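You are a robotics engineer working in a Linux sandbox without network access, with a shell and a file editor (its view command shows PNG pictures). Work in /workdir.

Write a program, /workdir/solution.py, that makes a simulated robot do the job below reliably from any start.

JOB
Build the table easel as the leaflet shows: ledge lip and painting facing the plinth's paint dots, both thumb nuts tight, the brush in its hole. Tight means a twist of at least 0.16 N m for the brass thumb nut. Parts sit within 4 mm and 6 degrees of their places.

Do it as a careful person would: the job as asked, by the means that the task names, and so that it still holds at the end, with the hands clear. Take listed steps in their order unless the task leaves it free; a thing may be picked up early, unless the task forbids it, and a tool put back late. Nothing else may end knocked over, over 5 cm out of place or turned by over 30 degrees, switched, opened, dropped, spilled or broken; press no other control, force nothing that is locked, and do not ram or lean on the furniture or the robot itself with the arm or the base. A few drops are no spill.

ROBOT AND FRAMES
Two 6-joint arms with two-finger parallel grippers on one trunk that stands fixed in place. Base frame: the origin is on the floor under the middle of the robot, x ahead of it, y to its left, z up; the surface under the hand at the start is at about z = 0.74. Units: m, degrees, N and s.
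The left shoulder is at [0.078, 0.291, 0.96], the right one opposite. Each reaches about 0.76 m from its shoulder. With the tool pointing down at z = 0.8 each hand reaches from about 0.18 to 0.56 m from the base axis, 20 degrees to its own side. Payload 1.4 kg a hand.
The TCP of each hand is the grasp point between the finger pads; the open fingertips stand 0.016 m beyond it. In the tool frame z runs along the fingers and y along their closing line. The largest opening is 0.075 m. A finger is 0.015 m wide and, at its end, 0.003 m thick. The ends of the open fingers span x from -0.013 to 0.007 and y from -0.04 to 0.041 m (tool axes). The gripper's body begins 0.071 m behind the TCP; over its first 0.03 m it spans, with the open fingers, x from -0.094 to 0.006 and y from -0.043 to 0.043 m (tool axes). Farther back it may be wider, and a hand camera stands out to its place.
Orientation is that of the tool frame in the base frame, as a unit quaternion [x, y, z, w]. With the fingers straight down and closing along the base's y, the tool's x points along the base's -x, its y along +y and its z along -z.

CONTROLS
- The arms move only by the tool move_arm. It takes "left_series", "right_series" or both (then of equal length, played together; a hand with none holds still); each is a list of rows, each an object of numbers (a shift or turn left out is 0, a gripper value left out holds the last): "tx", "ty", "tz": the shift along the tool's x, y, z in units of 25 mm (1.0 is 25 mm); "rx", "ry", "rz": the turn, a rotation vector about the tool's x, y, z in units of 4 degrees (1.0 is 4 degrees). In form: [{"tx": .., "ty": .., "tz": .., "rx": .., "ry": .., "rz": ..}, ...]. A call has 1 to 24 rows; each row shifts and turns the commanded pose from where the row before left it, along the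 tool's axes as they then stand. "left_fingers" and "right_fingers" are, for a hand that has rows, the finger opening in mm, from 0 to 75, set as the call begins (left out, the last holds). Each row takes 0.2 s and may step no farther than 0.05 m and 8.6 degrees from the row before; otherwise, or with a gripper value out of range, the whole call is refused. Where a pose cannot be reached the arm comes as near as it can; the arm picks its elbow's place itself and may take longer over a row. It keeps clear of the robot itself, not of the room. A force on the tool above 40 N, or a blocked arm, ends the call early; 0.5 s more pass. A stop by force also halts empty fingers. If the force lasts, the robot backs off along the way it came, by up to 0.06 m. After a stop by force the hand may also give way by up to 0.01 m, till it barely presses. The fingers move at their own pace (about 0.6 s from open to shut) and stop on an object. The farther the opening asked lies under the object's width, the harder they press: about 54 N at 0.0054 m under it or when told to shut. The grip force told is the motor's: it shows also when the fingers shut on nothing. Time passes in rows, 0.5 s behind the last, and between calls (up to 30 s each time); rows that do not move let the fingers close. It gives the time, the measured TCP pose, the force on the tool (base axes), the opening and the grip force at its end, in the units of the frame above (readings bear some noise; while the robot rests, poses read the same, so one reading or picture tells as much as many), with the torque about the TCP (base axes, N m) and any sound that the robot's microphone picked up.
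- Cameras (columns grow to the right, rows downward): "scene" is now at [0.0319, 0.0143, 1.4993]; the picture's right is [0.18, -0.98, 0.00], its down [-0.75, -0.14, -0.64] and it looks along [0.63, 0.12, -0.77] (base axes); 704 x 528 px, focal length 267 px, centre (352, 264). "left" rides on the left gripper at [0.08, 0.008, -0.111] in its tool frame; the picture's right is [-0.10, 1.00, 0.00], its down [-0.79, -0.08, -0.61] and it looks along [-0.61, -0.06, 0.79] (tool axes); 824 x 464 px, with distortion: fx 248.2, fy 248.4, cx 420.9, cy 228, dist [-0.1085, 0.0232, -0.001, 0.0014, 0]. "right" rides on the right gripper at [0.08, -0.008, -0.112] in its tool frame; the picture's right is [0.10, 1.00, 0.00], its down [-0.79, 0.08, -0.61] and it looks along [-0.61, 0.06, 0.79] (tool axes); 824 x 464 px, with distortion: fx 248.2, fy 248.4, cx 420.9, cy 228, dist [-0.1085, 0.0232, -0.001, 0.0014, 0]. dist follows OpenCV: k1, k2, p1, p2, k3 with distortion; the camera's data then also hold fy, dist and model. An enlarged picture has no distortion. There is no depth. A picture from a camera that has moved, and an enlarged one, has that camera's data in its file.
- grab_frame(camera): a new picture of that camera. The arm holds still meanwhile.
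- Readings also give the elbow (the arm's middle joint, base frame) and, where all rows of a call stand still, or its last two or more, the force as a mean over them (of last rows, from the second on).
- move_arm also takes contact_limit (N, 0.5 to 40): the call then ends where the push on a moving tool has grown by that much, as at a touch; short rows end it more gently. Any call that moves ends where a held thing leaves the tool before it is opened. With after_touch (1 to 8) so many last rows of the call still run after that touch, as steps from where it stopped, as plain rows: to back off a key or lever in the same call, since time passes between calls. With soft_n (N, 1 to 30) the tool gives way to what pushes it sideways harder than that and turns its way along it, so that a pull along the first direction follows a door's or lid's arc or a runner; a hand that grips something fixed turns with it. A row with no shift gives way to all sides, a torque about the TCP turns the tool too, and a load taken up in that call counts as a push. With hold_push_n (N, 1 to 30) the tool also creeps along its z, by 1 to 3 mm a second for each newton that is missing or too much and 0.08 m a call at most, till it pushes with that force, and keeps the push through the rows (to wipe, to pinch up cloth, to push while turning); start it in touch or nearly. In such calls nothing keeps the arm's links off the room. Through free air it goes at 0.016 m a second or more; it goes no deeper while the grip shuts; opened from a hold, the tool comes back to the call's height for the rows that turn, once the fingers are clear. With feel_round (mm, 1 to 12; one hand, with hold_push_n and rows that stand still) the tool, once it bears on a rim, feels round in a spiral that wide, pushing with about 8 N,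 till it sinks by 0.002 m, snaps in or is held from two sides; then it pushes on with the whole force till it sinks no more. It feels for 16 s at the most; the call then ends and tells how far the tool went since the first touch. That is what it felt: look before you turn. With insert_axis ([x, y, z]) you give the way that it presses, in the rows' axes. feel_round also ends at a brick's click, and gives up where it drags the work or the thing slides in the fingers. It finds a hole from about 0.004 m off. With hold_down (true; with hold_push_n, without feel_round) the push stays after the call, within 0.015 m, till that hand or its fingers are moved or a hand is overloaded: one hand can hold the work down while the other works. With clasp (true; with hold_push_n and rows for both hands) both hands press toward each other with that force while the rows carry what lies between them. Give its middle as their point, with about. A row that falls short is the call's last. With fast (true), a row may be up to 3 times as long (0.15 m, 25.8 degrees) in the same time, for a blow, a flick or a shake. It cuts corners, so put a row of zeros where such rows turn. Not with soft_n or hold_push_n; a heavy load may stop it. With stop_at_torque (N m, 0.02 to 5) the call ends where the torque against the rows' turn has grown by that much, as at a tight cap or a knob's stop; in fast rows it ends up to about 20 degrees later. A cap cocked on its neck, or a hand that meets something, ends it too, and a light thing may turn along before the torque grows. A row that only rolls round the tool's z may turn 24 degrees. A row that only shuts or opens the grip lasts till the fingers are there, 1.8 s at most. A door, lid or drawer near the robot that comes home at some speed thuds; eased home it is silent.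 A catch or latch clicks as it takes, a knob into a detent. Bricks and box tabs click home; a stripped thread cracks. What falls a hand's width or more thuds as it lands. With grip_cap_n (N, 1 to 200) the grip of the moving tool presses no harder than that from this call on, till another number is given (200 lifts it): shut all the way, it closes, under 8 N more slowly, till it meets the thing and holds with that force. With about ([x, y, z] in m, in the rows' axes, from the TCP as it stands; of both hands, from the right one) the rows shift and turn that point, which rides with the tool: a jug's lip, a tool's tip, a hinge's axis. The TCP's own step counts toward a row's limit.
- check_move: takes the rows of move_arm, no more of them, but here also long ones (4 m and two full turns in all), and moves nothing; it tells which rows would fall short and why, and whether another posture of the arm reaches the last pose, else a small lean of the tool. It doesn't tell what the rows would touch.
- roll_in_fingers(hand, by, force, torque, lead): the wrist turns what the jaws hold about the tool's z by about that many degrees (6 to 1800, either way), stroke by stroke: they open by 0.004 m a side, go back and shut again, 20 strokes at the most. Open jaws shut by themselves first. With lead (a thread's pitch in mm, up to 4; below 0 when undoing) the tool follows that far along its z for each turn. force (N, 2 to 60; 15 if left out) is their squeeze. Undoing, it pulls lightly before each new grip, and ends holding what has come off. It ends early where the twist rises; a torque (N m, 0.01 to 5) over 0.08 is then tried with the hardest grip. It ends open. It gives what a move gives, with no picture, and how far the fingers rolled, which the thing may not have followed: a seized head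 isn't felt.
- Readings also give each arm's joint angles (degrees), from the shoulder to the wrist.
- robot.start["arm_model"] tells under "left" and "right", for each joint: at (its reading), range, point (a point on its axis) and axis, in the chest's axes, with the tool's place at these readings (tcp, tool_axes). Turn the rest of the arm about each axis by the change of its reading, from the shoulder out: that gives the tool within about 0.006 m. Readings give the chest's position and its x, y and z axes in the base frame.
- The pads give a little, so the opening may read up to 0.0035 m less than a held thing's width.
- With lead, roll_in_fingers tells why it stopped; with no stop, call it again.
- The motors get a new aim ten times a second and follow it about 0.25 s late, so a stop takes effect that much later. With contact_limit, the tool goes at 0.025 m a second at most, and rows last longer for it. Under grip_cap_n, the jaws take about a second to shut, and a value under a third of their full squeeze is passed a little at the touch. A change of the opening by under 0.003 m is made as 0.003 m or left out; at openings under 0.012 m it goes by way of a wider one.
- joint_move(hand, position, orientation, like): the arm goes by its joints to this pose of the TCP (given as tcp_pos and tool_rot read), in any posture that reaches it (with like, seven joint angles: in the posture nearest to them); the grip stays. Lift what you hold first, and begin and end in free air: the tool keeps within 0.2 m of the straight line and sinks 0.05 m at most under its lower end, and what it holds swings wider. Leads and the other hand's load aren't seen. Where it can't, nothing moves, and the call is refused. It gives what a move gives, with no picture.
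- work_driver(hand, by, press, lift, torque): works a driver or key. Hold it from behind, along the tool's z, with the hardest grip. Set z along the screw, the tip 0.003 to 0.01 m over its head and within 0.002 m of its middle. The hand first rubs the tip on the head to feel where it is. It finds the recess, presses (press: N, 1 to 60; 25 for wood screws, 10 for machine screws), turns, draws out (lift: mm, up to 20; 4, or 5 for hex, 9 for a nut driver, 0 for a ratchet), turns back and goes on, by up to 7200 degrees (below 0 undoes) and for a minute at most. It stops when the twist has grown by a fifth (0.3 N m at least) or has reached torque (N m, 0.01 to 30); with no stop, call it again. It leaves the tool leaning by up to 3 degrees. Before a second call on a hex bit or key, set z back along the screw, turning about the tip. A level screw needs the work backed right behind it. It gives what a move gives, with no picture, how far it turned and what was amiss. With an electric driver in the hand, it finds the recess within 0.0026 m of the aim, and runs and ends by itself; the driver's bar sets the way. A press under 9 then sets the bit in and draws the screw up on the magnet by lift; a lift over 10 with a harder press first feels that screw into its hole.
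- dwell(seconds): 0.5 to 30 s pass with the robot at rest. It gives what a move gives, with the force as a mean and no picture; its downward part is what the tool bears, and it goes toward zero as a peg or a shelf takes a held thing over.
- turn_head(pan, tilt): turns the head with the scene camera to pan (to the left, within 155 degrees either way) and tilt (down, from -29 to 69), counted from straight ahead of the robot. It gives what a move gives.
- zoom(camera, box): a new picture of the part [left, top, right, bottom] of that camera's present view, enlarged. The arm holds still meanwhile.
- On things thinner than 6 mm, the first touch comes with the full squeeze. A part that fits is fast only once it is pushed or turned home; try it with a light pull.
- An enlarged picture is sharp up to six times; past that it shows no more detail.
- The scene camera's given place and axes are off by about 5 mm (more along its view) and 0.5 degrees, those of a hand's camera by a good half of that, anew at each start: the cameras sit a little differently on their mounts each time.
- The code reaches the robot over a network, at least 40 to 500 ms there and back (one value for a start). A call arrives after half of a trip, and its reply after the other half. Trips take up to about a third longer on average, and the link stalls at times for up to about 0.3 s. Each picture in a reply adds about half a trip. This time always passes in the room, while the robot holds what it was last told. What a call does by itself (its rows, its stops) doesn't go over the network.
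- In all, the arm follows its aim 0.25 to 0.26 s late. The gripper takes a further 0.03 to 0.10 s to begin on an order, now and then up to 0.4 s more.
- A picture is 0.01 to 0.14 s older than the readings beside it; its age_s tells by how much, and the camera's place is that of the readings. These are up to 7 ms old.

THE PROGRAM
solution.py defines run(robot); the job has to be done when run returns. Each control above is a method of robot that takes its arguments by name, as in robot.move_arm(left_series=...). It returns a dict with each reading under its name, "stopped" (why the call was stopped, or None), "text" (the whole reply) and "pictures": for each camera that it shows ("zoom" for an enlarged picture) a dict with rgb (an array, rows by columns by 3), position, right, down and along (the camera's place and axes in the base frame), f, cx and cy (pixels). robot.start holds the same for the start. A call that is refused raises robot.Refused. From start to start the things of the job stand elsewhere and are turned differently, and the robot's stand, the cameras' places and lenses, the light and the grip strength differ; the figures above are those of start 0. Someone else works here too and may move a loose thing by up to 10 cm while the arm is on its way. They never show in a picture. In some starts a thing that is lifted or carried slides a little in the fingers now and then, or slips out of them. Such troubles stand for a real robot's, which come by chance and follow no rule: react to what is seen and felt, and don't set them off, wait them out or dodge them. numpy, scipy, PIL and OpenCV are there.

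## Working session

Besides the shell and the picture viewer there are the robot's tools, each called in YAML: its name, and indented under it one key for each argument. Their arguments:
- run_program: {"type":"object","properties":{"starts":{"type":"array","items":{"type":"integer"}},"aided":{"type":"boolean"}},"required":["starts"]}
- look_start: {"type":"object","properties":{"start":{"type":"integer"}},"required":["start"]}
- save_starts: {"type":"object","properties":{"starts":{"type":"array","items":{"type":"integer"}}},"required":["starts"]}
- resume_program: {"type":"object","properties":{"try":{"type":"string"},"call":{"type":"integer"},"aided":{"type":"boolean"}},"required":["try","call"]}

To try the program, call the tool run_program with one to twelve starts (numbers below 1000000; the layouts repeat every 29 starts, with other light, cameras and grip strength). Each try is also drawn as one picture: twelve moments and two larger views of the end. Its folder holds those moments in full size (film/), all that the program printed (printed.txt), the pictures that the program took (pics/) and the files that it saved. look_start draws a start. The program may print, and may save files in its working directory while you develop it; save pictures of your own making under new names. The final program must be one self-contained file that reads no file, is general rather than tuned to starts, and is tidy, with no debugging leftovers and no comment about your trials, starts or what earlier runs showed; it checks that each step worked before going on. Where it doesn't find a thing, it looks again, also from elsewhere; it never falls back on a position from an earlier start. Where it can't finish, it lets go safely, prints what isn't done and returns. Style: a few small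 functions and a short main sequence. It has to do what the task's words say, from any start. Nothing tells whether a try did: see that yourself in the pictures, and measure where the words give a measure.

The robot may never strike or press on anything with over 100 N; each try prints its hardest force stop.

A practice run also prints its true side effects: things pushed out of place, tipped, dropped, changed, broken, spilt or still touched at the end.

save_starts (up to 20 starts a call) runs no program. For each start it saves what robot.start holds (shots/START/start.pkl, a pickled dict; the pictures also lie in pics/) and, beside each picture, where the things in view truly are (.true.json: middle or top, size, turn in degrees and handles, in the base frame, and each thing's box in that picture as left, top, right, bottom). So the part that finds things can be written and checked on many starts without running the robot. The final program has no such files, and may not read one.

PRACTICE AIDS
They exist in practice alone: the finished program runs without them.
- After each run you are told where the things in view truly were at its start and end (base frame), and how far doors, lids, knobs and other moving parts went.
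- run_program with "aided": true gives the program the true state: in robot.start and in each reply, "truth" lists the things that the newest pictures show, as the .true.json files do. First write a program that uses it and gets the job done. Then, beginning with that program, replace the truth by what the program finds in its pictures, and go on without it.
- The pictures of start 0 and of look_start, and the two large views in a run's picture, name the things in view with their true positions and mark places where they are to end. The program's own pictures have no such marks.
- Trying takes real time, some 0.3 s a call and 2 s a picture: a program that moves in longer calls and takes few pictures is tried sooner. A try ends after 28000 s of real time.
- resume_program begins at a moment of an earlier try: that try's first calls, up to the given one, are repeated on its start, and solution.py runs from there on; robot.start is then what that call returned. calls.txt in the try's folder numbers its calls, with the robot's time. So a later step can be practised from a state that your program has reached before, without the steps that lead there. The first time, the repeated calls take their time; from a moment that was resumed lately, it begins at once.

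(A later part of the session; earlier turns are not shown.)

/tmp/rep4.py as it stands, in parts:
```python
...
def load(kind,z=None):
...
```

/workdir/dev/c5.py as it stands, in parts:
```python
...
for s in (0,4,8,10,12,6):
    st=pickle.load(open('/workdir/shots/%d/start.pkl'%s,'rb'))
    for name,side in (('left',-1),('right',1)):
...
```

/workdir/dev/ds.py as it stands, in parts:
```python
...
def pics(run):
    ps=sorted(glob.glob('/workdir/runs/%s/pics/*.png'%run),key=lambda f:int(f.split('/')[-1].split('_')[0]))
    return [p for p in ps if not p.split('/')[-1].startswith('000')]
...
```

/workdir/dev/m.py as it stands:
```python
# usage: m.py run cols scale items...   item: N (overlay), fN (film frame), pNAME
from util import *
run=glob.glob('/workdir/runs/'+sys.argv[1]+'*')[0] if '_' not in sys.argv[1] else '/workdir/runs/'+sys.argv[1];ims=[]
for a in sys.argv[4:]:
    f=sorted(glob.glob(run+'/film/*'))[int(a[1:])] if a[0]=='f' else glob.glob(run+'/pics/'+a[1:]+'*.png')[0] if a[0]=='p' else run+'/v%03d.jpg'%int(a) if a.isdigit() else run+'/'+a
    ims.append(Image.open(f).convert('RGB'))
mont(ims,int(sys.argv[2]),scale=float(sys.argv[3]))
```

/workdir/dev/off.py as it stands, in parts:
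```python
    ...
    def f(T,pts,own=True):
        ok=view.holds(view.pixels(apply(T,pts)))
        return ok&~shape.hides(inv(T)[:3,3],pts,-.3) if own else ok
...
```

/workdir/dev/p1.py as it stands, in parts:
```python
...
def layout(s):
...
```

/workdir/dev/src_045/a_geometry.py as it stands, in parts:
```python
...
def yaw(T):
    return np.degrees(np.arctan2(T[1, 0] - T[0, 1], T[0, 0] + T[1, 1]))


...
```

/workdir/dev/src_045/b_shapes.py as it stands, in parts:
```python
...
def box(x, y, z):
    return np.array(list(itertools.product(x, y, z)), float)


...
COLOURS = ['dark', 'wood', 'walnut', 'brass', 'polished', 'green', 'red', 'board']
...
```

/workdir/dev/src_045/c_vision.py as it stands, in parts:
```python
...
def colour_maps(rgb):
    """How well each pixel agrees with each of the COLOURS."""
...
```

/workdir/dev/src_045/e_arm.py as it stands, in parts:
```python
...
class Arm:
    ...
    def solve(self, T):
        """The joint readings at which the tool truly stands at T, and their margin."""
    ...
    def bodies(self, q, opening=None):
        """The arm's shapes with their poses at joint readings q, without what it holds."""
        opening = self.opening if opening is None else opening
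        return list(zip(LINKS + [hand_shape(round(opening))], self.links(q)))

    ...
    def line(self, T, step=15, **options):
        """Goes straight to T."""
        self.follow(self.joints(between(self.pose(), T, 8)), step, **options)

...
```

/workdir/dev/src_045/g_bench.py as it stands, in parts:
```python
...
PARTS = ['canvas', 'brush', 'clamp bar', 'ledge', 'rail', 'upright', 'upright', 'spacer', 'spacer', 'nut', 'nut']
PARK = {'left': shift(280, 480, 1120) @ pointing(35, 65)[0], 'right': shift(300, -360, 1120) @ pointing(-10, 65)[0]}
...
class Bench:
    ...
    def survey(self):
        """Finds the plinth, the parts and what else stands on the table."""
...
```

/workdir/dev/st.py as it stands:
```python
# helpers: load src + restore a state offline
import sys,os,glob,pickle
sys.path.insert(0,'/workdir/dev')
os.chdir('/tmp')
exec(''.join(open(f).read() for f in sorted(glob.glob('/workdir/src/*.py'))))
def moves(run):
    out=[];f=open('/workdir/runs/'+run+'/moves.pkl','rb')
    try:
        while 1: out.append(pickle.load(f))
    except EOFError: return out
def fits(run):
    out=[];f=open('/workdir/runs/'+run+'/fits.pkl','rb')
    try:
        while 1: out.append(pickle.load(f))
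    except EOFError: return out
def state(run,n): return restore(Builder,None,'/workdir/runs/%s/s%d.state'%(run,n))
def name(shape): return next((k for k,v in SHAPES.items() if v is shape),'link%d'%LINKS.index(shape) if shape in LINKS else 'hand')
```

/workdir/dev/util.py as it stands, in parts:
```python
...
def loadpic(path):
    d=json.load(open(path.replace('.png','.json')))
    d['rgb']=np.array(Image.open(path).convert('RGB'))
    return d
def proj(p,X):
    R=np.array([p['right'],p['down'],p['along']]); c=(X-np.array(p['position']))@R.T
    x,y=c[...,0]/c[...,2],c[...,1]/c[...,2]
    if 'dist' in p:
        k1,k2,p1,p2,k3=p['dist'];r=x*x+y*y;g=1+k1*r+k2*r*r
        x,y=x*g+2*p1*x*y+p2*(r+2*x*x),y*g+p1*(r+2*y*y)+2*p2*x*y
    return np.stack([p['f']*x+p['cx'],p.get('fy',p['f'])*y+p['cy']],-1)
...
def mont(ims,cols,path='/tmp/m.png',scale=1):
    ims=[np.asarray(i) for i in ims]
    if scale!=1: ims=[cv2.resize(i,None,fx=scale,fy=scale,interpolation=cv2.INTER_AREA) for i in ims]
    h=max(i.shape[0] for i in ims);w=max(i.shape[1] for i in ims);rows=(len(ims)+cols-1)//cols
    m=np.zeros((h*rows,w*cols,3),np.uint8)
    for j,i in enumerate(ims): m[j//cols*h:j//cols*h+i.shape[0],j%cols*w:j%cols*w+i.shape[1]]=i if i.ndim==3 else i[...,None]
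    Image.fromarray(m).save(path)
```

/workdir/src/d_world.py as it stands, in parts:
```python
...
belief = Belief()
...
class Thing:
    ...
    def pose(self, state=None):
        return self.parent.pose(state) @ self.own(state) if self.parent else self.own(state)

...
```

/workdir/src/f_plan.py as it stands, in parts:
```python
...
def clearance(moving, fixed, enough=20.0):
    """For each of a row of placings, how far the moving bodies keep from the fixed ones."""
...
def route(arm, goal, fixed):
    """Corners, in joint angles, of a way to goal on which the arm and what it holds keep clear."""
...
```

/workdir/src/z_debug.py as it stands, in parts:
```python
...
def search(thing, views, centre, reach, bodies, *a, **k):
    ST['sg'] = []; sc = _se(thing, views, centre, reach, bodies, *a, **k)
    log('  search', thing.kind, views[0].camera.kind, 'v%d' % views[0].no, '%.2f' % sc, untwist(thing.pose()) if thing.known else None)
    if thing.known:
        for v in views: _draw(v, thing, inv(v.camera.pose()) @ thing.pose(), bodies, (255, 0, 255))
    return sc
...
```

```bash
cd /workdir/dev; export OMP_NUM_THREADS=1 OPENBLAS_NUM_THREADS=1; cat > q3.py <<'E'
from st import *
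b=state('046_start178',6);arm=b.arms[0];r=b.arms[1]
r.q=r.solve(PARK['right'])[0];arm.opening=50
M=[m for m in moves('046_start178') if m['call'] in (162,163,164,165)]
for m in M: print(m['call'],m['arm'],m['by'],m['path'],m['q'],m['ft'])
goal=np.array([42.1,37.3,99.6,65.3,90.2,-5.2])
for k in range(4):
    t=time.process_time();c=route(arm,goal,b.bodies(arm));print(c,time.process_time()-t)
    P=np.vstack([arm.q,c]);q=np.vstack([np.linspace(a,e,8) for a,e in zip(P,P[1:])]);print(clearance(arm.bodies(q),b.bodies(arm),40.))
E
python3 q3.py; sed -n '/^\[162 /,/STEP 7/p' ../runs/046_start178/log.txt | grep "plinth\|upright" | head -8 | cut -c1-150; grep "obs plinth" ../runs/046_start178/log.txt | awk -F'[][ ]' '$2>100 && $2<162' | tail -2
```

```text
162 left ['_drop', 'travel', 'follow'] [[35.3 31.8 99.3 78.0 97.8 -14.6]
 [38.0 34.2 99.8 73.5 95.4 -10.9]
 [40.7 36.7 100.0 68.4 91.9 -7.1]
 [42.1 37.9 100.1 65.8 90.2 -5.2]] [42.0 35.1 98.1 60.6 90.1 -5.1] [1.7, -0.6, 3.4]
163 left ['recover', 'withdraw', 'follow'] [[42.0 31.9 95.1 66.8 90.1 -5.1]
 [42.0 31.3 94.3 68.2 90.1 -5.2]
 [42.0 30.8 93.4 69.6 90.1 -5.2]
 [42.0 30.5 93.0 70.4 90.1 -5.2]] [41.9 35.2 93.3 76.1 90.1 -5.2] [-0.5, 0.1, -1.6]
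165 left ['_drop', 'travel', 'follow'] [[41.9 35.8 95.0 73.6 90.2 -5.2]
 [42.0 37.2 98.4 68.4 90.2 -5.2]
 [42.0 37.9 100.2 65.8 90.2 -5.2]] [42.4 37.4 99.5 66.2 90.1 -5.3] [1.2, 0.2, 0.9]
[[21.3 6.9 91.4 78.0 58.0 -64.5]
 [41.8 27.2 101.4 75.2 85.6 -2.7]
 [42.1 37.3 99.6 65.3 90.2 -5.2]] 0.7518846400000001
[40.0 40.0 40.0 40.0 40.0 40.0 40.0 40.0 40.0 40.0 40.0 38.7 25.0 17.2 17.7 28.0 28.0 29.0 20.9 17.3 14.2 13.9 13.5 10.4]
[[17.7 19.3 73.3 75.3 53.0 -56.3]
 [27.6 25.6 99.3 74.1 78.4 -4.2]
 [42.1 37.3 99.6 65.3 90.2 -5.2]] 0.4056573430000001
[40.0 40.0 40.0 40.0 40.0 40.0 40.0 40.0 40.0 40.0 40.0 40.0 30.4 29.2 24.4 16.8 16.8 13.7 15.0 16.8 13.6 12.8 11.2 10.4]
[[-4.6 27.4 68.9 79.8 42.4 -91.6]
 [41.0 -3.2 108.9 72.0 84.7 -4.3]
 [42.1 37.3 99.6 65.3 90.2 -5.2]] 1.1741608389999998
[40.0 40.0 40.0 40.0 40.0 40.0 40.0 40.0 40.0 40.0 40.0 40.0 40.0 40.0 40.0 40.0 40.0 40.0 40.0 40.0 28.4 12.0 11.9 10.4]
[[19.2 -10.2 98.1 53.4 58.5 -54.7]
 [34.1 28.9 101.2 76.8 86.0 -0.1]
 [42.1 37.3 99.6 65.3 90.2 -5.2]] 0.8714975349999996
[40.0 40.0 40.0 40.0 40.0 40.0 40.0 40.0 40.0 40.0 40.0 40.0 40.0 34.4 31.2 36.1 36.1 31.6 28.3 24.9 15.5 14.2 13.2 10.4]
[173 312s]   obs plinth scene v77 FAIL 0.00 [0.0 0.0 0.0 0.0 0.0 0.0] -> [351.6 139.0 766.0]
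[176 322s]   obs plinth scene v78 OK 0.85 [0.7 1.3 -0.0 -0.1 0.0 0.4] -> [352.3 140.2 766.0]
[182 331s]   obs upright left v80 OK 0.95 [-1.6 -0.4 -0.3 0.5 -0.2 -0.0] -> [374.2 225.4 849.0]
[182 331s]   obs upright right v81 OK 0.77 [-0.9 1.3 1.7 0.0 0.0 -0.0] -> [374.1 225.7 849.2]
[182 331s]   obs upright scene v82 OK 0.92 [1.1 0.4 0.6 -0.4 0.1 0.0] -> [374.9 226.1 849.7]
[187 336s]   obs upright left v83 OK 0.89 [-0.1 -0.2 0.1 0.0 -0.1 0.3] -> [374.7 226.1 849.8]
[187 336s]   obs upright right v84 OK 0.81 [0.4 -0.1 0.7 0.0 0.1 -0.1] -> [374.8 226.1 849.9]
[187 336s]   obs upright scene v85 OK 0.91 [0.3 -0.1 0.0 -0.1 0.0 0.0] -> [374.9 226.0 849.9]
[153 270s]   obs plinth right v70 OK 1.00 [0.6 -0.5 -0.2 0.1 -0.2 -0.1] -> [352.1 138.7 766.0]
[153 270s]   obs plinth left v71 OK 0.85 [-0.4 0.9 0.7 0.2 0.3 0.1] -> [351.6 138.9 766.0]
```

```bash
cd /workdir; for f in runs/04[126]_*/log.txt; do awk -v f=$f '/  choose/{c=$0} /PICKED/{print substr(f,6,12), c}' $f; done | sed 's/\[[0-9]* [0-9]*s\] *choose//' | awk '{for(i=1;i<=NF;i++) if($i=="left"||$i=="right"){ if($(i-1)>6) print}}' | cut -c1-110; cd dev; cat ds.py | head -30; cat p1.py | head -30
```

```text
042_start123  ledge [411.1 439.5 761.9] 0.0 8.8 left tilt 0 skew 0
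042_start124  spacer [746.0 -324.4 752.3] 85.0 8.6 right tilt 50 skew 15
042_start55/  nut [566.2 -417.0 753.6] None 45.9 right tilt 63 skew 0
046_start175  spacer [351.6 139.8 751.5] 85.0 7.7 left tilt 14 skew -15
046_start183  spacer [404.4 -4.1 752.9] 85.0 7.1 left tilt 35 skew 15
046_start190  ledge [360.4 377.4 761.6] 0.0 9.1 left tilt 10 skew 0
046_start191  spacer [494.2 -120.7 752.1] 85.0 7.5 right tilt 50 skew 0
from st import *
import st
from PIL import Image
def pics(run):
    ps=sorted(glob.glob('/workdir/runs/%s/pics/*.png'%run),key=lambda f:int(f.split('/')[-1].split('_')[0]))
    return [p for p in ps if not p.split('/')[-1].startswith('000')]
def view(run,no,pic,cam=None): return View({**pic,'rgb':np.array(Image.open(pics(run)[no-1]).convert('RGB'))},cam)
import json
def meta(run,no):
    j=json.load(open(pics(run)[no-1][:-3]+'json'));return j.get('camera',j)
def sview(run,no,b):
    m=meta(run,no);return view(run,no,{k:m[k] for k in('f','cx','cy')},b.head)
def ax(T): return '%s ax %s'%(T[:3,3],T[:3,2]*10)
from off import *
class R: pass
def layout(s):
    S=pickle.load(open(f'../shots/{s}/start.pkl','rb'));ts=[]
    for f in glob.glob(f'../shots/{s}/pics/*.true.json'):
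        d=json.load(open(f));ts+=d if isinstance(d,list) else d['things']
    tr=[]
    for t in truth(ts):
        if not any(t[0]==u[0] and norm(t[1][:3,3]-u[1][:3,3])<3 for u in tr): tr.append(t)
    W=[[k,T] for k,T,t in tr]
    g=lambda k:[T for a,T in W if a==k]
    if not g('plinth'): W.append(['plinth',shift(425,95,766)])
    for w in W:
        if w[0]=='upright': w[1]=shift(*w[1][:3,3])@turn('z',yaw(g('upright board')[0]) if g('upright board') else 0)@turn('x',90)
    P=g('plinth')[0]
    W+=[['room',shift(P[0,3],P[1,3],740)],['deck',np.eye(4)]]
    if not g('leaflet'): W.append(['leaflet',shift(P[0,3]+310,P[1,3],740)])
    return S,W
STEPS=[('upright',shift(25,85,80),40),('upright',shift(25,-85,80),40),('spacer',shift(25,85,12),190),('spacer',shift(25,-85,12),190),('ledge',shift(25,0,32),166),('canvas',shift(25,0,84),20),('clamp bar',shift(25,0,136),62),('rail',shift(25,0,166),30),('nut',shift(25,85,178.5),20),('nut',shift(25,-85,178.5),20),('brush',shift(-45,-85,44.5),35)]
SYM={'upright':range(0,360,90),'spacer':range(0,360,90),'clamp bar':(0,180),'rail':(0,180),'nut':range(0,360,30),'brush':range(0,360,30)}
if __name__=='__main__':
  X=float(sys.argv[1])
  for s in map(int,sys.argv[2:]):
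    S,W=layout(s);belief.__init__();r=R();r.start=S;arms=[Arm(r,h) for h in('left','right')]
    pl=[w for w in W if w[0]=='plinth'][0];line='%d (%d %d)'%(s,*pl[1][:2,3]);pl[1]=shift(min(X,pl[1][0,3]),pl[1][1,3],766);t0=time.time()
    loose=[w for w in W if w[0] in GRASPS]
    for k,G,above in STEPS:
        c=[w for w in loose if w[0]==k]
        if not c: line+=' | %s -'%k[:3];W.append([k,pl[1]@G]);continue
        w=max(c,key=lambda w:w[1][1,3]-w[1][0,3]*.3);loose=[v for v in loose if v is not w]
```

```bash
cd /workdir/dev; python3 m.py 046_start174 2 0.75 2 3 224 239
```

```text
(no output)
```

View /tmp/m.png

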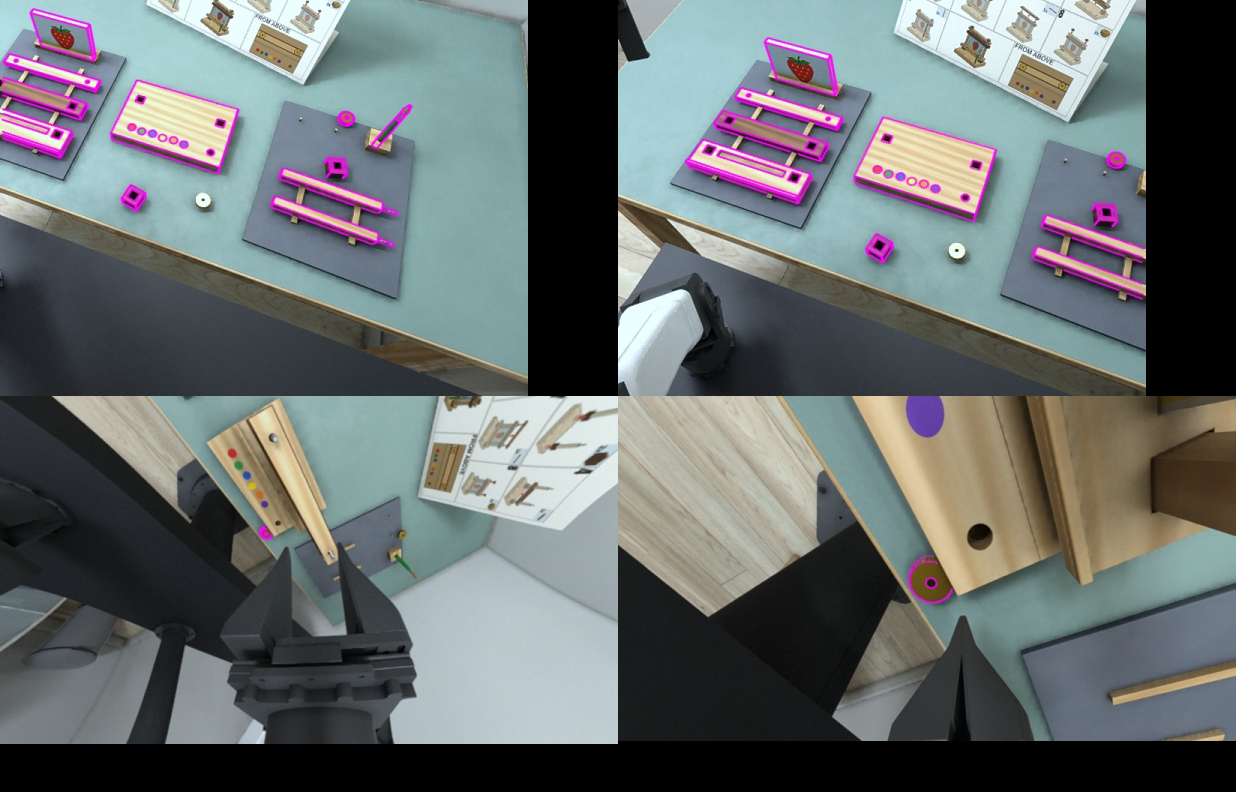

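```bash
cd /workdir/dev; export OMP_NUM_THREADS=1 OPENBLAS_NUM_THREADS=1; cat > q4.py <<'E'
from ds import *
im=np.array(Image.open(pics('046_start174')[1]).convert('RGB'));print(im.shape)
print(im[258:280:3,260:282:4].tolist())
c=colour_maps(im);print(COLOURS,[float(m[263,270].round(2)) for m in c])
E
python3 q4.py; sed -n '/^def nut_shape/,/^def /p' ../src/b_shapes.py; grep -n COLOURS ../src/b_shapes.py | head -3; ls *.py | tr '\n' ' '; ls ../runs/046_start174/ | grep -v jpg; grep -c . ../runs/046_start174/printed.txt; grep -h "search.*None" ../runs/0{38,39,40,41,42,43,46}_*/log.txt | awk -F'[][ ]' '$2<30' | awk '{print $4}' | sort | uniq -c
```

```text
(528, 704, 3)
[[[149, 180, 178], [152, 178, 164], [237, 255, 245], [240, 255, 250], [157, 178, 168], [152, 182, 181]], [[142, 166, 158], [238, 255, 254], [236, 255, 255], [234, 254, 253], [236, 255, 251], [137, 161, 151]], [[122, 141, 135], [237, 255, 255], [246, 255, 240], [240, 254, 241], [234, 255, 254], [136, 158, 140]], [[105, 118, 112], [236, 255, 255], [235, 245, 224], [115, 122, 103], [236, 255, 255], [227, 246, 210]], [[94, 109, 87], [237, 255, 250], [235, 254, 254], [237, 255, 253], [235, 255, 254], [127, 136, 111]], [[129, 148, 139], [227, 237, 194], [238, 254, 252], [235, 255, 253], [248, 255, 247], [92, 103, 89]], [[121, 147, 147], [98, 105, 86], [99, 97, 56], [101, 105, 77], [62, 64, 34], [86, 100, 93]], [[127, 156, 156], [111, 135, 135], [80, 93, 82], [69, 76, 63], [71, 82, 75], [85, 101, 98]]]
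['dark', 'wood', 'walnut', 'brass', 'polished', 'green', 'red', 'board'] [0.0, 0.0, 0.0, 0.0, 0.0, 0.0, 0.0, 0.0]
def nut_shape():
    shape = lathe(Shape(2), 'brass', (-2.5, 13.2), (-1.5, 13.8), (6.4, 13.8), (7.5, 13.2), corners=24)
    lathe(shape, 'brass', (-7.5, 7.8), (-2.5, 7.8))
    shape.spot_colours[abs(shape.spots[:, 1, 2]) > 0.9] = COLOURS.index('polished')
    return shape.mark(circle(0, 0, 3.25, 16), 7.5).mark(circle(0, 0, 3.25, 16), -7.5, facing=-1)


@functools.cache
def hand_shape(opening):
42:            self.spot_colours = np.r_[self.spot_colours, [COLOURS.index(colour)] * len(points)]
92:COLOURS = ['dark', 'wood', 'walnut', 'brass', 'polished', 'green', 'red', 'board']
135:    shape.spot_colours[abs(shape.spots[:, 1, 2]) > 0.9] = COLOURS.index('polished')
armx.py br.py br2.py c1.py c2.py c3.py c4.py c5.py c6.py c7.py c8.py c9.py cf.py d1.py d2.py dims.py ds.py e0.py e1.py e2.py e3.py e4.py e5.py e9.py ed.py exp1.py exp2.py exp3.py exp4.py f1.py f2.py f3.py f4.py f5.py h1.py h2.py kin.py m.py mock.py n1.py n2.py n3.py n4.py n5.py n6.py n7.py n8.py off.py p1.py p2.py pr.py q1.py q2.py q3.py q4.py s1.py se.py solution_042.py st.py sv.py t.py t1.py t2.py t3.py t4.py t9.py util.py v1.py v2.py v3.py v4.py v5.py v6.py v7.py v8.py vis0.py w1.py x1.py x2.py x3.py x4.py z.py calls.txt
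film
film.png
fits.pkl
log.txt
moves.pkl
pics
printed.txt
s1.state
s10.state
s11.state
s12.state
s13.state
s14.state
s15.state
s2.state
s3.state
s4.state
s5.state
s6.state
s7.state
s8.state
s9.state
solution.py
2
      1 brush
     10 nut
      1 uprightgrep: ../runs/041_*/log.txt: No such file or directory
```

```bash
cd /workdir/dev; cat sv.py; echo ------; cat off.py | head -40; ls ../runs | awk -F_ '{print $1}' | uniq -c | tail -14 | tr '\n' ' '; ls ../runs/046_start174/pics | head -12 | tr '\n' ' '; cat ../runs/046_start174/pics/$(ls ../runs/046_start174/pics | grep json | sed -n 5p) | head -c 600
```

```text
import sys,glob,re
import numpy as np
from scipy.spatial.transform import Rotation as R
for d in sorted(glob.glob('/workdir/runs/%s_start*'%sys.argv[1]),key=lambda d:int(d.split('start')[-1])):
    L=[l for l in open(d+'/log.txt')];L=L[:next((i for i,l in enumerate(L) if 'STEP 1' in l),len(L))]
    out=[];prev=None
    for l in L:
        m=re.search(r'search ([a-z ]+) scene v(\d+) ([\d.]+) (.*)',l)
        if not m: continue
        k=m[1][:2];v=None if m[4]=='None' else np.array(m[4].strip('[]').split(),float)
        if m[2]=='1': out.append(' %s %s'%(k,m[3][2:]));prev=v
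        else:
            z=R.from_rotvec(v[3:],degrees=True).as_matrix()[:,2]
            out.append('>%s'%m[3][2:]+('(%d,%d,%d t%d)'%(*v[:3],np.degrees(np.arccos(z[2]))) if k in('nu','sp') else '%+d'%round(z[1]) if k=='up' else '')+('*%d'%np.linalg.norm(v[:3]-prev[:3]) if np.linalg.norm(v[:3]-prev[:3])>5 else ''))
    print(d.split('start')[-1],''.join(out))
------
from util import *
import time
for f in sorted(glob.glob('/workdir/src/[a-y]_*.py')): exec(compile(open(f).read(),f,'exec'))
def campose(p): return pose(np.array(p['position'])*1000,Rotation.from_matrix(np.array([p['right'],p['down'],p['along']]).T))
KIND={'assembly leaflet':'leaflet','easel plinth':'plinth','easel upright':'upright','square spacer':'spacer','easel ledge':'ledge','painted canvas':'canvas','grooved clamp bar':'clamp bar','top rail':'rail','brass thumb nut':'nut','chubby brush':'brush','ledge board':'bar board','upright board':'upright board'}
def truth(ts):
    out=[]
    for t in ts:
        k=KIND.get(t['name'])
        if not k: continue
        c=np.array(t['centre'])*1000;T=shift(*c)@turn('z',t['yaw']+90)
        if k=='plinth': T=T@shift(z=13)
        if k=='ledge': T=T@shift(11,0,-2)
        if 'board' in k: T[2,3]=740;T=T@(shift(131) if 'bar' in k else shift(120,-60))
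        if k=='upright': T=T@turn('x',90)
        out.append((k,T,t))
    return out
def draw(im,view,shape,T,col=(255,0,255),s=1):
    e=shape.edges[showing(shape.edges,T)];e=e[~shape.hides(inv(T)[:3,3],e[:,0],-.3)]
    for x,y in (view.pixels(apply(T,e[:,0]))+.5)*s-.5:
        if abs(x)+abs(y)<9999: cv2.circle(im,(int(x*16),int(y*16)),10,col,-1,cv2.LINE_AA,4)
def sight(view,shape):
    def f(T,pts,own=True):
        ok=view.holds(view.pixels(apply(T,pts)))
        return ok&~shape.hides(inv(T)[:3,3],pts,-.3) if own else ok
    return f
     12 029       1 030       1 031       2 032      12 033      12 037      12 038      12 039      12 040      12 042      12 043       8 044       8 045      12 046 000_left.json 000_left.png 000_right.json 000_right.png 000_scene.json 000_scene.png 004_zoom.json 004_zoom.png 005_zoom.json 005_zoom.png 006_zoom.json 006_zoom.png {"position": [0.0207, 0.0238, 1.4889], "right": [0.336, -0.9419, 0.0], "down": [-0.7988, -0.285, -0.5298], "along": [0.499, 0.178, -0.8481], "f": 578.0, "cx": 204.9, "cy": 171.7, "age_s": 0.032}
```

```bash
cd /workdir/dev; export OMP_NUM_THREADS=1 OPENBLAS_NUM_THREADS=1; ls ../shots | sort -n | tr '\n' ' '; cat > su.py <<'E'
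# offline survey on the saved tiles of runs
from p1 import *
import off
class Fake:
    def __init__(s,run,n):
        ps=sorted(glob.glob(run+'/pics/*.png'),key=lambda f:int(f.split('/')[-1].split('_')[0]))
        s.start=dict(pickle.load(open('/workdir/shots/%d/start.pkl'%(n%29),'rb')));s.start['pictures']={k:loadpic(run+'/pics/000_%s.png'%k) for k in('scene','left','right')}
        s.pics=[loadpic(p) for p in ps[3:26] if 'zoom' in p];s.pics=[p for p in s.pics if norm(np.subtract(p['position'],s.start['pictures']['scene']['position']))<.01]
        s.whole=loadpic(next(p for p in ps[3:] if 'scene' in p));s.n=0
    def grab_frame(s,camera): return {'pictures':{'scene':s.whole}}
    def zoom(s,camera,box):
        s.n+=1
        if s.n<=4: return {'pictures':{'zoom':s.pics[s.n-1]}}
        W=s.whole;k=704/(box[2]-box[0]);out=dict(W,f=W['f']*k,cx=(W['cx']-box[0]+.5)*k-.5,cy=(W['cy']-box[1]+.5)*k-.5);im=np.zeros((528,704,3),np.uint8)
        for p in sorted([W]+s.pics,key=lambda p:p['f']):
            a=p['f']/out['f'];M=np.array([[a,0,p['cx']-a*out['cx']],[0,a,p['cy']-a*out['cy']]])
            w=cv2.warpAffine(p['rgb'],M,(704,528),flags=cv2.INTER_CUBIC|cv2.WARP_INVERSE_MAP,borderMode=cv2.BORDER_REPLICATE);m=cv2.warpAffine(np.ones((528,704),np.uint8),M,(704,528),flags=cv2.INTER_NEAREST|cv2.WARP_INVERSE_MAP)>0
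            im[m]=w[m]
        return {'pictures':{'zoom':dict(out,rgb=im)}}
class B(Bench):
    def park(s,*arms):
        for a in arms: a.q=a.solve(PARK[a.name])[0]
    def observe(s,t,*a,**k):
        r=super().observe(t,*a,**k)
        if t.kind=='leaflet': s.note='leaf %.2f %s'%(r,np.r_[t.pose()[:2,3],yaw(t.pose())].round())
        return r
bad=0
for run in sorted(sum([glob.glob('/workdir/runs/%s*'%a) for a in sys.argv[1:]],[])):
    n=int(run.split('start')[-1]);belief.__init__();b=B(Fake(run,n));b.survey();W=layout(n%29)[1];out=[]
    for t in b.parts:
        true=[T for k,T in W if k==t.kind];d=min([norm((t.pose()-T)[:2,3]) for T in true],default=-1)
        if not t.known: out.append('no '+t.kind)
        elif d>15 and len(true)==PARTS.count(t.kind): out.append('%s off %d %s'%(t.kind,d,t.pose()[:3,3].round()))
    bad+=len(out)
    if out or os.environ.get('V'): print(run[-12:],b.note,out,flush=True)
print('bad',bad)
E
time V=1 python3 su.py 046_start17
```

```text
0 1 2 3 4 5 6 7 8 9 10 11 12 13 14 15 16 17 18 19 20 21 22 23 24 25 26 27 28 58 59 60 61 62 63 64 65 66 67 68 69 70 71 72 73 74 75 76 77 87 88 89 90 91 92 93 94 95 96 97 98 99 100 101 102 103 104 105 106 116 117 118 119 120 121 122 123 124 125 126 127 128 129 130 131 132 133 134 135 046_start174 leaf 0.68 [832.  88. -16.] ['no nut']
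046_start175 leaf 0.83 [789.  11.   3.] []
046_start177 leaf 0.79 [826. -13.  16.] []
046_start178 leaf 0.84 [763. 156.  -2.] ['upright off 306 [474. 135. 774.]']
046_start179 leaf 0.85 [808.  33.   2.] []
bad 2
real	2m22.782s
user	2m20.636s
sys	0m0.576s
```

```bash
cd /workdir/dev; export OMP_NUM_THREADS=1 OPENBLAS_NUM_THREADS=1; cat > sw.py <<'E'
from p1 import *
import re
rows=[]
for d in sorted(sum([glob.glob('/workdir/runs/%s_start*'%a) for a in ('038','039','040','042','043','044','045','046')],[])):
    n=int(d.split('start')[-1]);W=layout(n%29)[1]
    L=[l for l in open(d+'/log.txt')];L=L[:next((i for i,l in enumerate(L) if 'STEP 1' in l),len(L))];prev=None
    for l in L:
        m=re.search(r'search ([a-z ]+) scene v(\d+) ([\d.]+) (.*)',l)
        if not m or m[4]=='None': continue
        v=np.array(m[4].strip('[]').split(),float)
        if m[2]=='1': prev=float(m[3]);continue
        true=[T for k,T in W if k==m[1]]
        if len(true)<PARTS.count(m[1]) or not true: continue
        rows.append((m[1],prev,float(m[3]),min(norm(v[:2]-T[:2,3]) for T in true)<25,d[-12:],v[:3]))
for k in sorted({r[0] for r in rows}):
    t=np.array([r[1:3] for r in rows if r[0]==k and r[3]]);print(k,len(t),'true tile',np.percentile(t[:,0],[0,5,50]).round(2).tolist(),'zoom',np.percentile(t[:,1],[0,2,5,50]).round(2).tolist())
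    for r in rows:
        if r[0]==k and (not r[3] or r[2]<0.7): print('     ','true ' if r[3] else 'FALSE',r[1],r[2],r[4],r[5].round())
E
python3 sw.py
```

```text
brush 88 true tile [0.66, 0.68, 0.74] zoom [0.58, 0.61, 0.63, 0.68]
      true  0.77 0.69 /038_start58 [ 561. -237.  816.]
      true  0.8 0.68 /038_start59 [ 582. -368.  815.]
      true  0.77 0.67 /038_start61 [ 584. -366.  816.]
      true  0.75 0.63 /038_start64 [ 526. -265.  815.]
      true  0.8 0.64 /038_start65 [ 630. -267.  815.]
      true  0.77 0.69 /038_start66 [ 585. -369.  815.]
      true  0.75 0.67 /038_start67 [ 481. -213.  815.]
      true  0.74 0.66 /038_start68 [ 513. -326.  815.]
      true  0.76 0.67 /039_start69 [ 477. -163.  815.]
      true  0.74 0.66 /039_start70 [ 524. -280.  815.]
      true  0.75 0.69 /039_start72 [ 534. -315.  815.]
      true  0.78 0.69 /039_start73 [ 578. -320.  815.]
      true  0.8 0.69 /039_start74 [ 570. -321.  815.]
      true  0.76 0.64 /039_start75 [ 477. -367.  815.]
      true  0.73 0.64 /039_start76 [ 476. -287.  815.]
      true  0.74 0.66 /039_start89 [ 544. -279.  815.]
      true  0.75 0.65 040_start105 [ 471. -294.  815.]
      true  0.74 0.68 /040_start20 [ 480. -222.  816.]
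      true  0.74 0.65 /040_start22 [ 467. -267.  816.]
      true  0.8 0.68 /040_start23 [ 567. -265.  815.]
      true  0.74 0.64 /040_start24 [ 475. -261.  816.]
      true  0.73 0.63 /040_start25 [ 579. -274.  815.]
      true  0.76 0.69 /040_start26 [ 623. -314.  816.]
      true  0.79 0.63 /040_start27 [ 485. -327.  815.]
      true  0.66 0.66 /040_start28 [ 582. -384.  815.]
      true  0.7 0.65 042_start118 [ 536. -279.  815.]
      true  0.71 0.63 042_start122 [ 524. -264.  815.]
      true  0.7 0.68 042_start123 [ 624. -269.  815.]
      true  0.72 0.69 042_start124 [ 573. -362.  815.]
      true  0.68 0.66 /042_start42 [ 630. -307.  815.]
      true  0.76 0.68 /042_start48 [ 473. -319.  816.]
      true  0.74 0.65 /042_start49 [ 476. -216.  816.]
      true  0.73 0.67 /042_start50 [ 577. -365.  816.]
      true  0.7 0.6 /042_start55 [ 625. -310.  815.]
      true  0.72 0.69 /042_start57 [ 581. -382.  815.]
      true  0.72 0.69 043_start145 [ 566. -243.  815.]
      true  0.69 0.69 043_start146 [ 576. -369.  815.]
      true  0.7 0.69 043_start148 [ 582. -364.  815.]
      true  0.74 0.65 043_start149 [ 523. -216.  815.]
      true  0.67 0.66 043_start154 [ 483. -213.  816.]
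      true  0.74 0.67 043_start155 [ 517. -317.  815.]
      true  0.72 0.67 043_start156 [ 468. -164.  816.]
      true  0.71 0.68 043_start157 [ 518. -280.  815.]
      true  0.7 0.69 043_start159 [ 531. -320.  815.]
      true  0.72 0.65 043_start161 [ 578. -319.  815.]
      true  0.7 0.67 044_start145 [ 567. -243.  815.]
      true  0.72 0.68 044_start146 [ 574. -367.  816.]
      true  0.75 0.69 044_start148 [ 586. -366.  815.]
      true  0.76 0.63 044_start149 [ 524. -217.  815.]
      true  0.66 0.66 044_start150 [ 575. -367.  815.]
      true  0.72 0.64 044_start154 [ 485. -214.  815.]
      true  0.72 0.65 044_start156 [ 468. -164.  816.]
      true  0.72 0.69 044_start159 [ 533. -321.  815.]
      true  0.71 0.67 045_start145 [ 564. -242.  815.]
      true  0.72 0.58 045_start149 [ 523. -216.  816.]
      true  0.68 0.68 045_start150 [ 576. -367.  815.]
      true  0.72 0.62 045_start154 [ 484. -212.  816.]
      true  0.77 0.66 045_start159 [ 531. -320.  815.]
      true  0.72 0.69 046_start174 [ 563. -246.  815.]
      true  0.68 0.66 046_start175 [ 583. -371.  814.]
      true  0.77 0.69 046_start178 [ 525. -219.  815.]
      true  0.72 0.69 046_start179 [ 574. -362.  815.]
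      true  0.73 0.67 046_start183 [ 468. -225.  816.]
      true  0.79 0.69 046_start184 [ 517. -319.  815.]
      true  0.74 0.67 046_start186 [ 519. -277.  815.]
      true  0.72 0.67 046_start189 [ 582. -307.  815.]
      true  0.79 0.68 046_start191 [ 480. -356.  816.]
canvas 88 true tile [0.76, 0.8, 0.86] zoom [0.78, 0.78, 0.79, 0.83]
clamp bar 88 true tile [0.87, 0.9, 0.95] zoom [0.9, 0.92, 0.93, 0.98]
ledge 88 true tile [0.71, 0.73, 0.77] zoom [0.58, 0.61, 0.72, 0.84]
      true  0.78 0.63 /038_start61 [362. 372. 756.]
      true  0.86 0.62 043_start148 [364. 374. 760.]
      true  0.85 0.58 044_start148 [364. 374. 761.]
      true  0.85 0.58 045_start148 [364. 374. 761.]
nut 168 true tile [0.53, 0.75, 0.86] zoom [0.0, 0.59, 0.73, 0.85]
      true  0.75 0.69 /039_start72 [284.  12. 752.]
      true  0.81 0.0 /039_start76 [ 562. -208.  770.]
      FALSE 0.63 0.0 /039_start77 [592. -76. 752.]
      true  0.58 0.53 /039_start77 [ 519. -356.  760.]
      true  0.81 0.66 /039_start89 [ 526. -194.  766.]
      true  0.64 0.53 /040_start26 [ 580. -396.  752.]
      FALSE 0.53 0.0 043_start161 [714. -64. 752.]
      FALSE 0.51 0.46 046_start193 [578. -85. 752.]
      true  0.53 0.56 046_start193 [ 526. -349.  754.]
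      FALSE 0.55 0.45 046_start193 [ 579. -104.  752.]
plinth 85 true tile [0.9, 0.95, 0.99] zoom [0.79, 0.82, 0.84, 0.91]
      FALSE 0.99 0.95 /038_start68 [420.  42. 766.]
      FALSE 0.99 0.93 043_start155 [420.  46. 766.]
      FALSE 0.99 0.8 046_start184 [420.  47. 766.]
rail 88 true tile [0.87, 0.9, 0.95] zoom [0.92, 0.93, 0.93, 0.95]
spacer 175 true tile [0.76, 0.87, 0.97] zoom [0.73, 0.8, 0.82, 0.95]
      FALSE 0.63 0.46 /039_start77 [ 269. -301.  787.]
      FALSE 0.56 0.45 /039_start77 [ 268. -206.  783.]
      FALSE 0.53 0.0 /039_start77 [398. -42. 777.]
upright 171 true tile [0.63, 0.7, 0.85] zoom [0.75, 0.8, 0.81, 0.88]
      FALSE 0.58 0.52 /038_start58 [394. 140. 774.]
      FALSE 0.58 0.58 /038_start62 [466. 138. 774.]
      FALSE 0.67 0.54 /038_start64 [473.  90. 774.]
      FALSE 0.61 0.47 /038_start65 [458. 100. 770.]
      FALSE 0.63 0.56 /039_start77 [313.  32. 773.]
      FALSE 0.75 0.56 /039_start77 [449.  52. 748.]
      FALSE 0.68 0.49 /039_start89 [476.  90. 774.]
      FALSE 0.65 0.51 040_start105 [309.  95. 773.]
      FALSE 0.56 0.57 040_start105 [430.  56. 774.]
      FALSE 0.7 0.58 040_start129 [464.  38. 772.]
      FALSE 0.63 0.56 /040_start27 [427.  46. 774.]
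      FALSE 0.55 0.5 /040_start27 [308.  50. 774.]
      FALSE 0.66 0.53 042_start124 [405. -14. 774.]
      FALSE 0.68 0.49 042_start124 [524.   4. 774.]
      FALSE 0.61 0.52 042_start124 [452.   4. 774.]
      FALSE 0.68 0.56 /042_start49 [428. 137. 774.]
      FALSE 0.64 0.53 /042_start84 [452.  53. 774.]
      FALSE 0.59 0.55 043_start148 [413.  -7. 771.]
      FALSE 0.56 0.55 043_start155 [473.  53. 774.]
      FALSE 0.6 0.47 043_start155 [356.  42. 774.]
      FALSE 0.66 0.55 043_start161 [522.  38. 774.]
      FALSE 0.65 0.55 044_start149 [472. 148. 774.]
      FALSE 0.65 0.56 044_start156 [419. 190. 774.]
      FALSE 0.61 0.58 044_start156 [363. 189. 774.]
      FALSE 0.52 0.48 044_start156 [263. 484. 778.]
      FALSE 0.6 0.0 044_start159 [446. 307. 764.]
      FALSE 0.7 0.55 045_start148 [412. -20. 774.]
      FALSE 0.65 0.59 045_start156 [421. 190. 774.]
      FALSE 0.63 0.57 045_start156 [363. 189. 774.]
      FALSE 0.54 0.56 045_start156 [300. 202. 774.]
      FALSE 0.63 0.54 046_start177 [407.  -8. 774.]
      FALSE 0.85 0.61 046_start177 [ 752. -112.  748.]
      FALSE 0.76 0.51 046_start178 [475. 136. 774.]
      FALSE 0.55 0.54 046_start183 [302. 128. 774.]
      FALSE 0.61 0.5 046_start183 [421. 103. 774.]
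      FALSE 0.56 0.53 046_start184 [355.  76. 774.]
      FALSE 0.69 0.56 046_start186 [471.  91. 775.]
```

```bash
cd /workdir/dev; export OMP_NUM_THREADS=1 OPENBLAS_NUM_THREADS=1; python3 - <<'E'
from util import *
ims=[]
for n,(px,py) in ((3,(.475,-.005)),(0,(.475,.145))):
    p=loadpic('/workdir/shots/%d/pics/000_scene.png'%n);im=cv2.resize(p['rgb'],None,fx=1.6,fy=1.6)
    for y in (-.6,-.5,.5,.6,.7):
        u=proj(p,np.array([[px-.235,py+y,.74],[px+.45,py+y,.74]]))*1.6;cv2.line(im,tuple(u[0].astype(int).tolist()),tuple(u[1].astype(int).tolist()),(255,0,255),1)
    ims.append(im[100:600,100:1000])
mont(ims,1)
E
```

```text
(no output)
```

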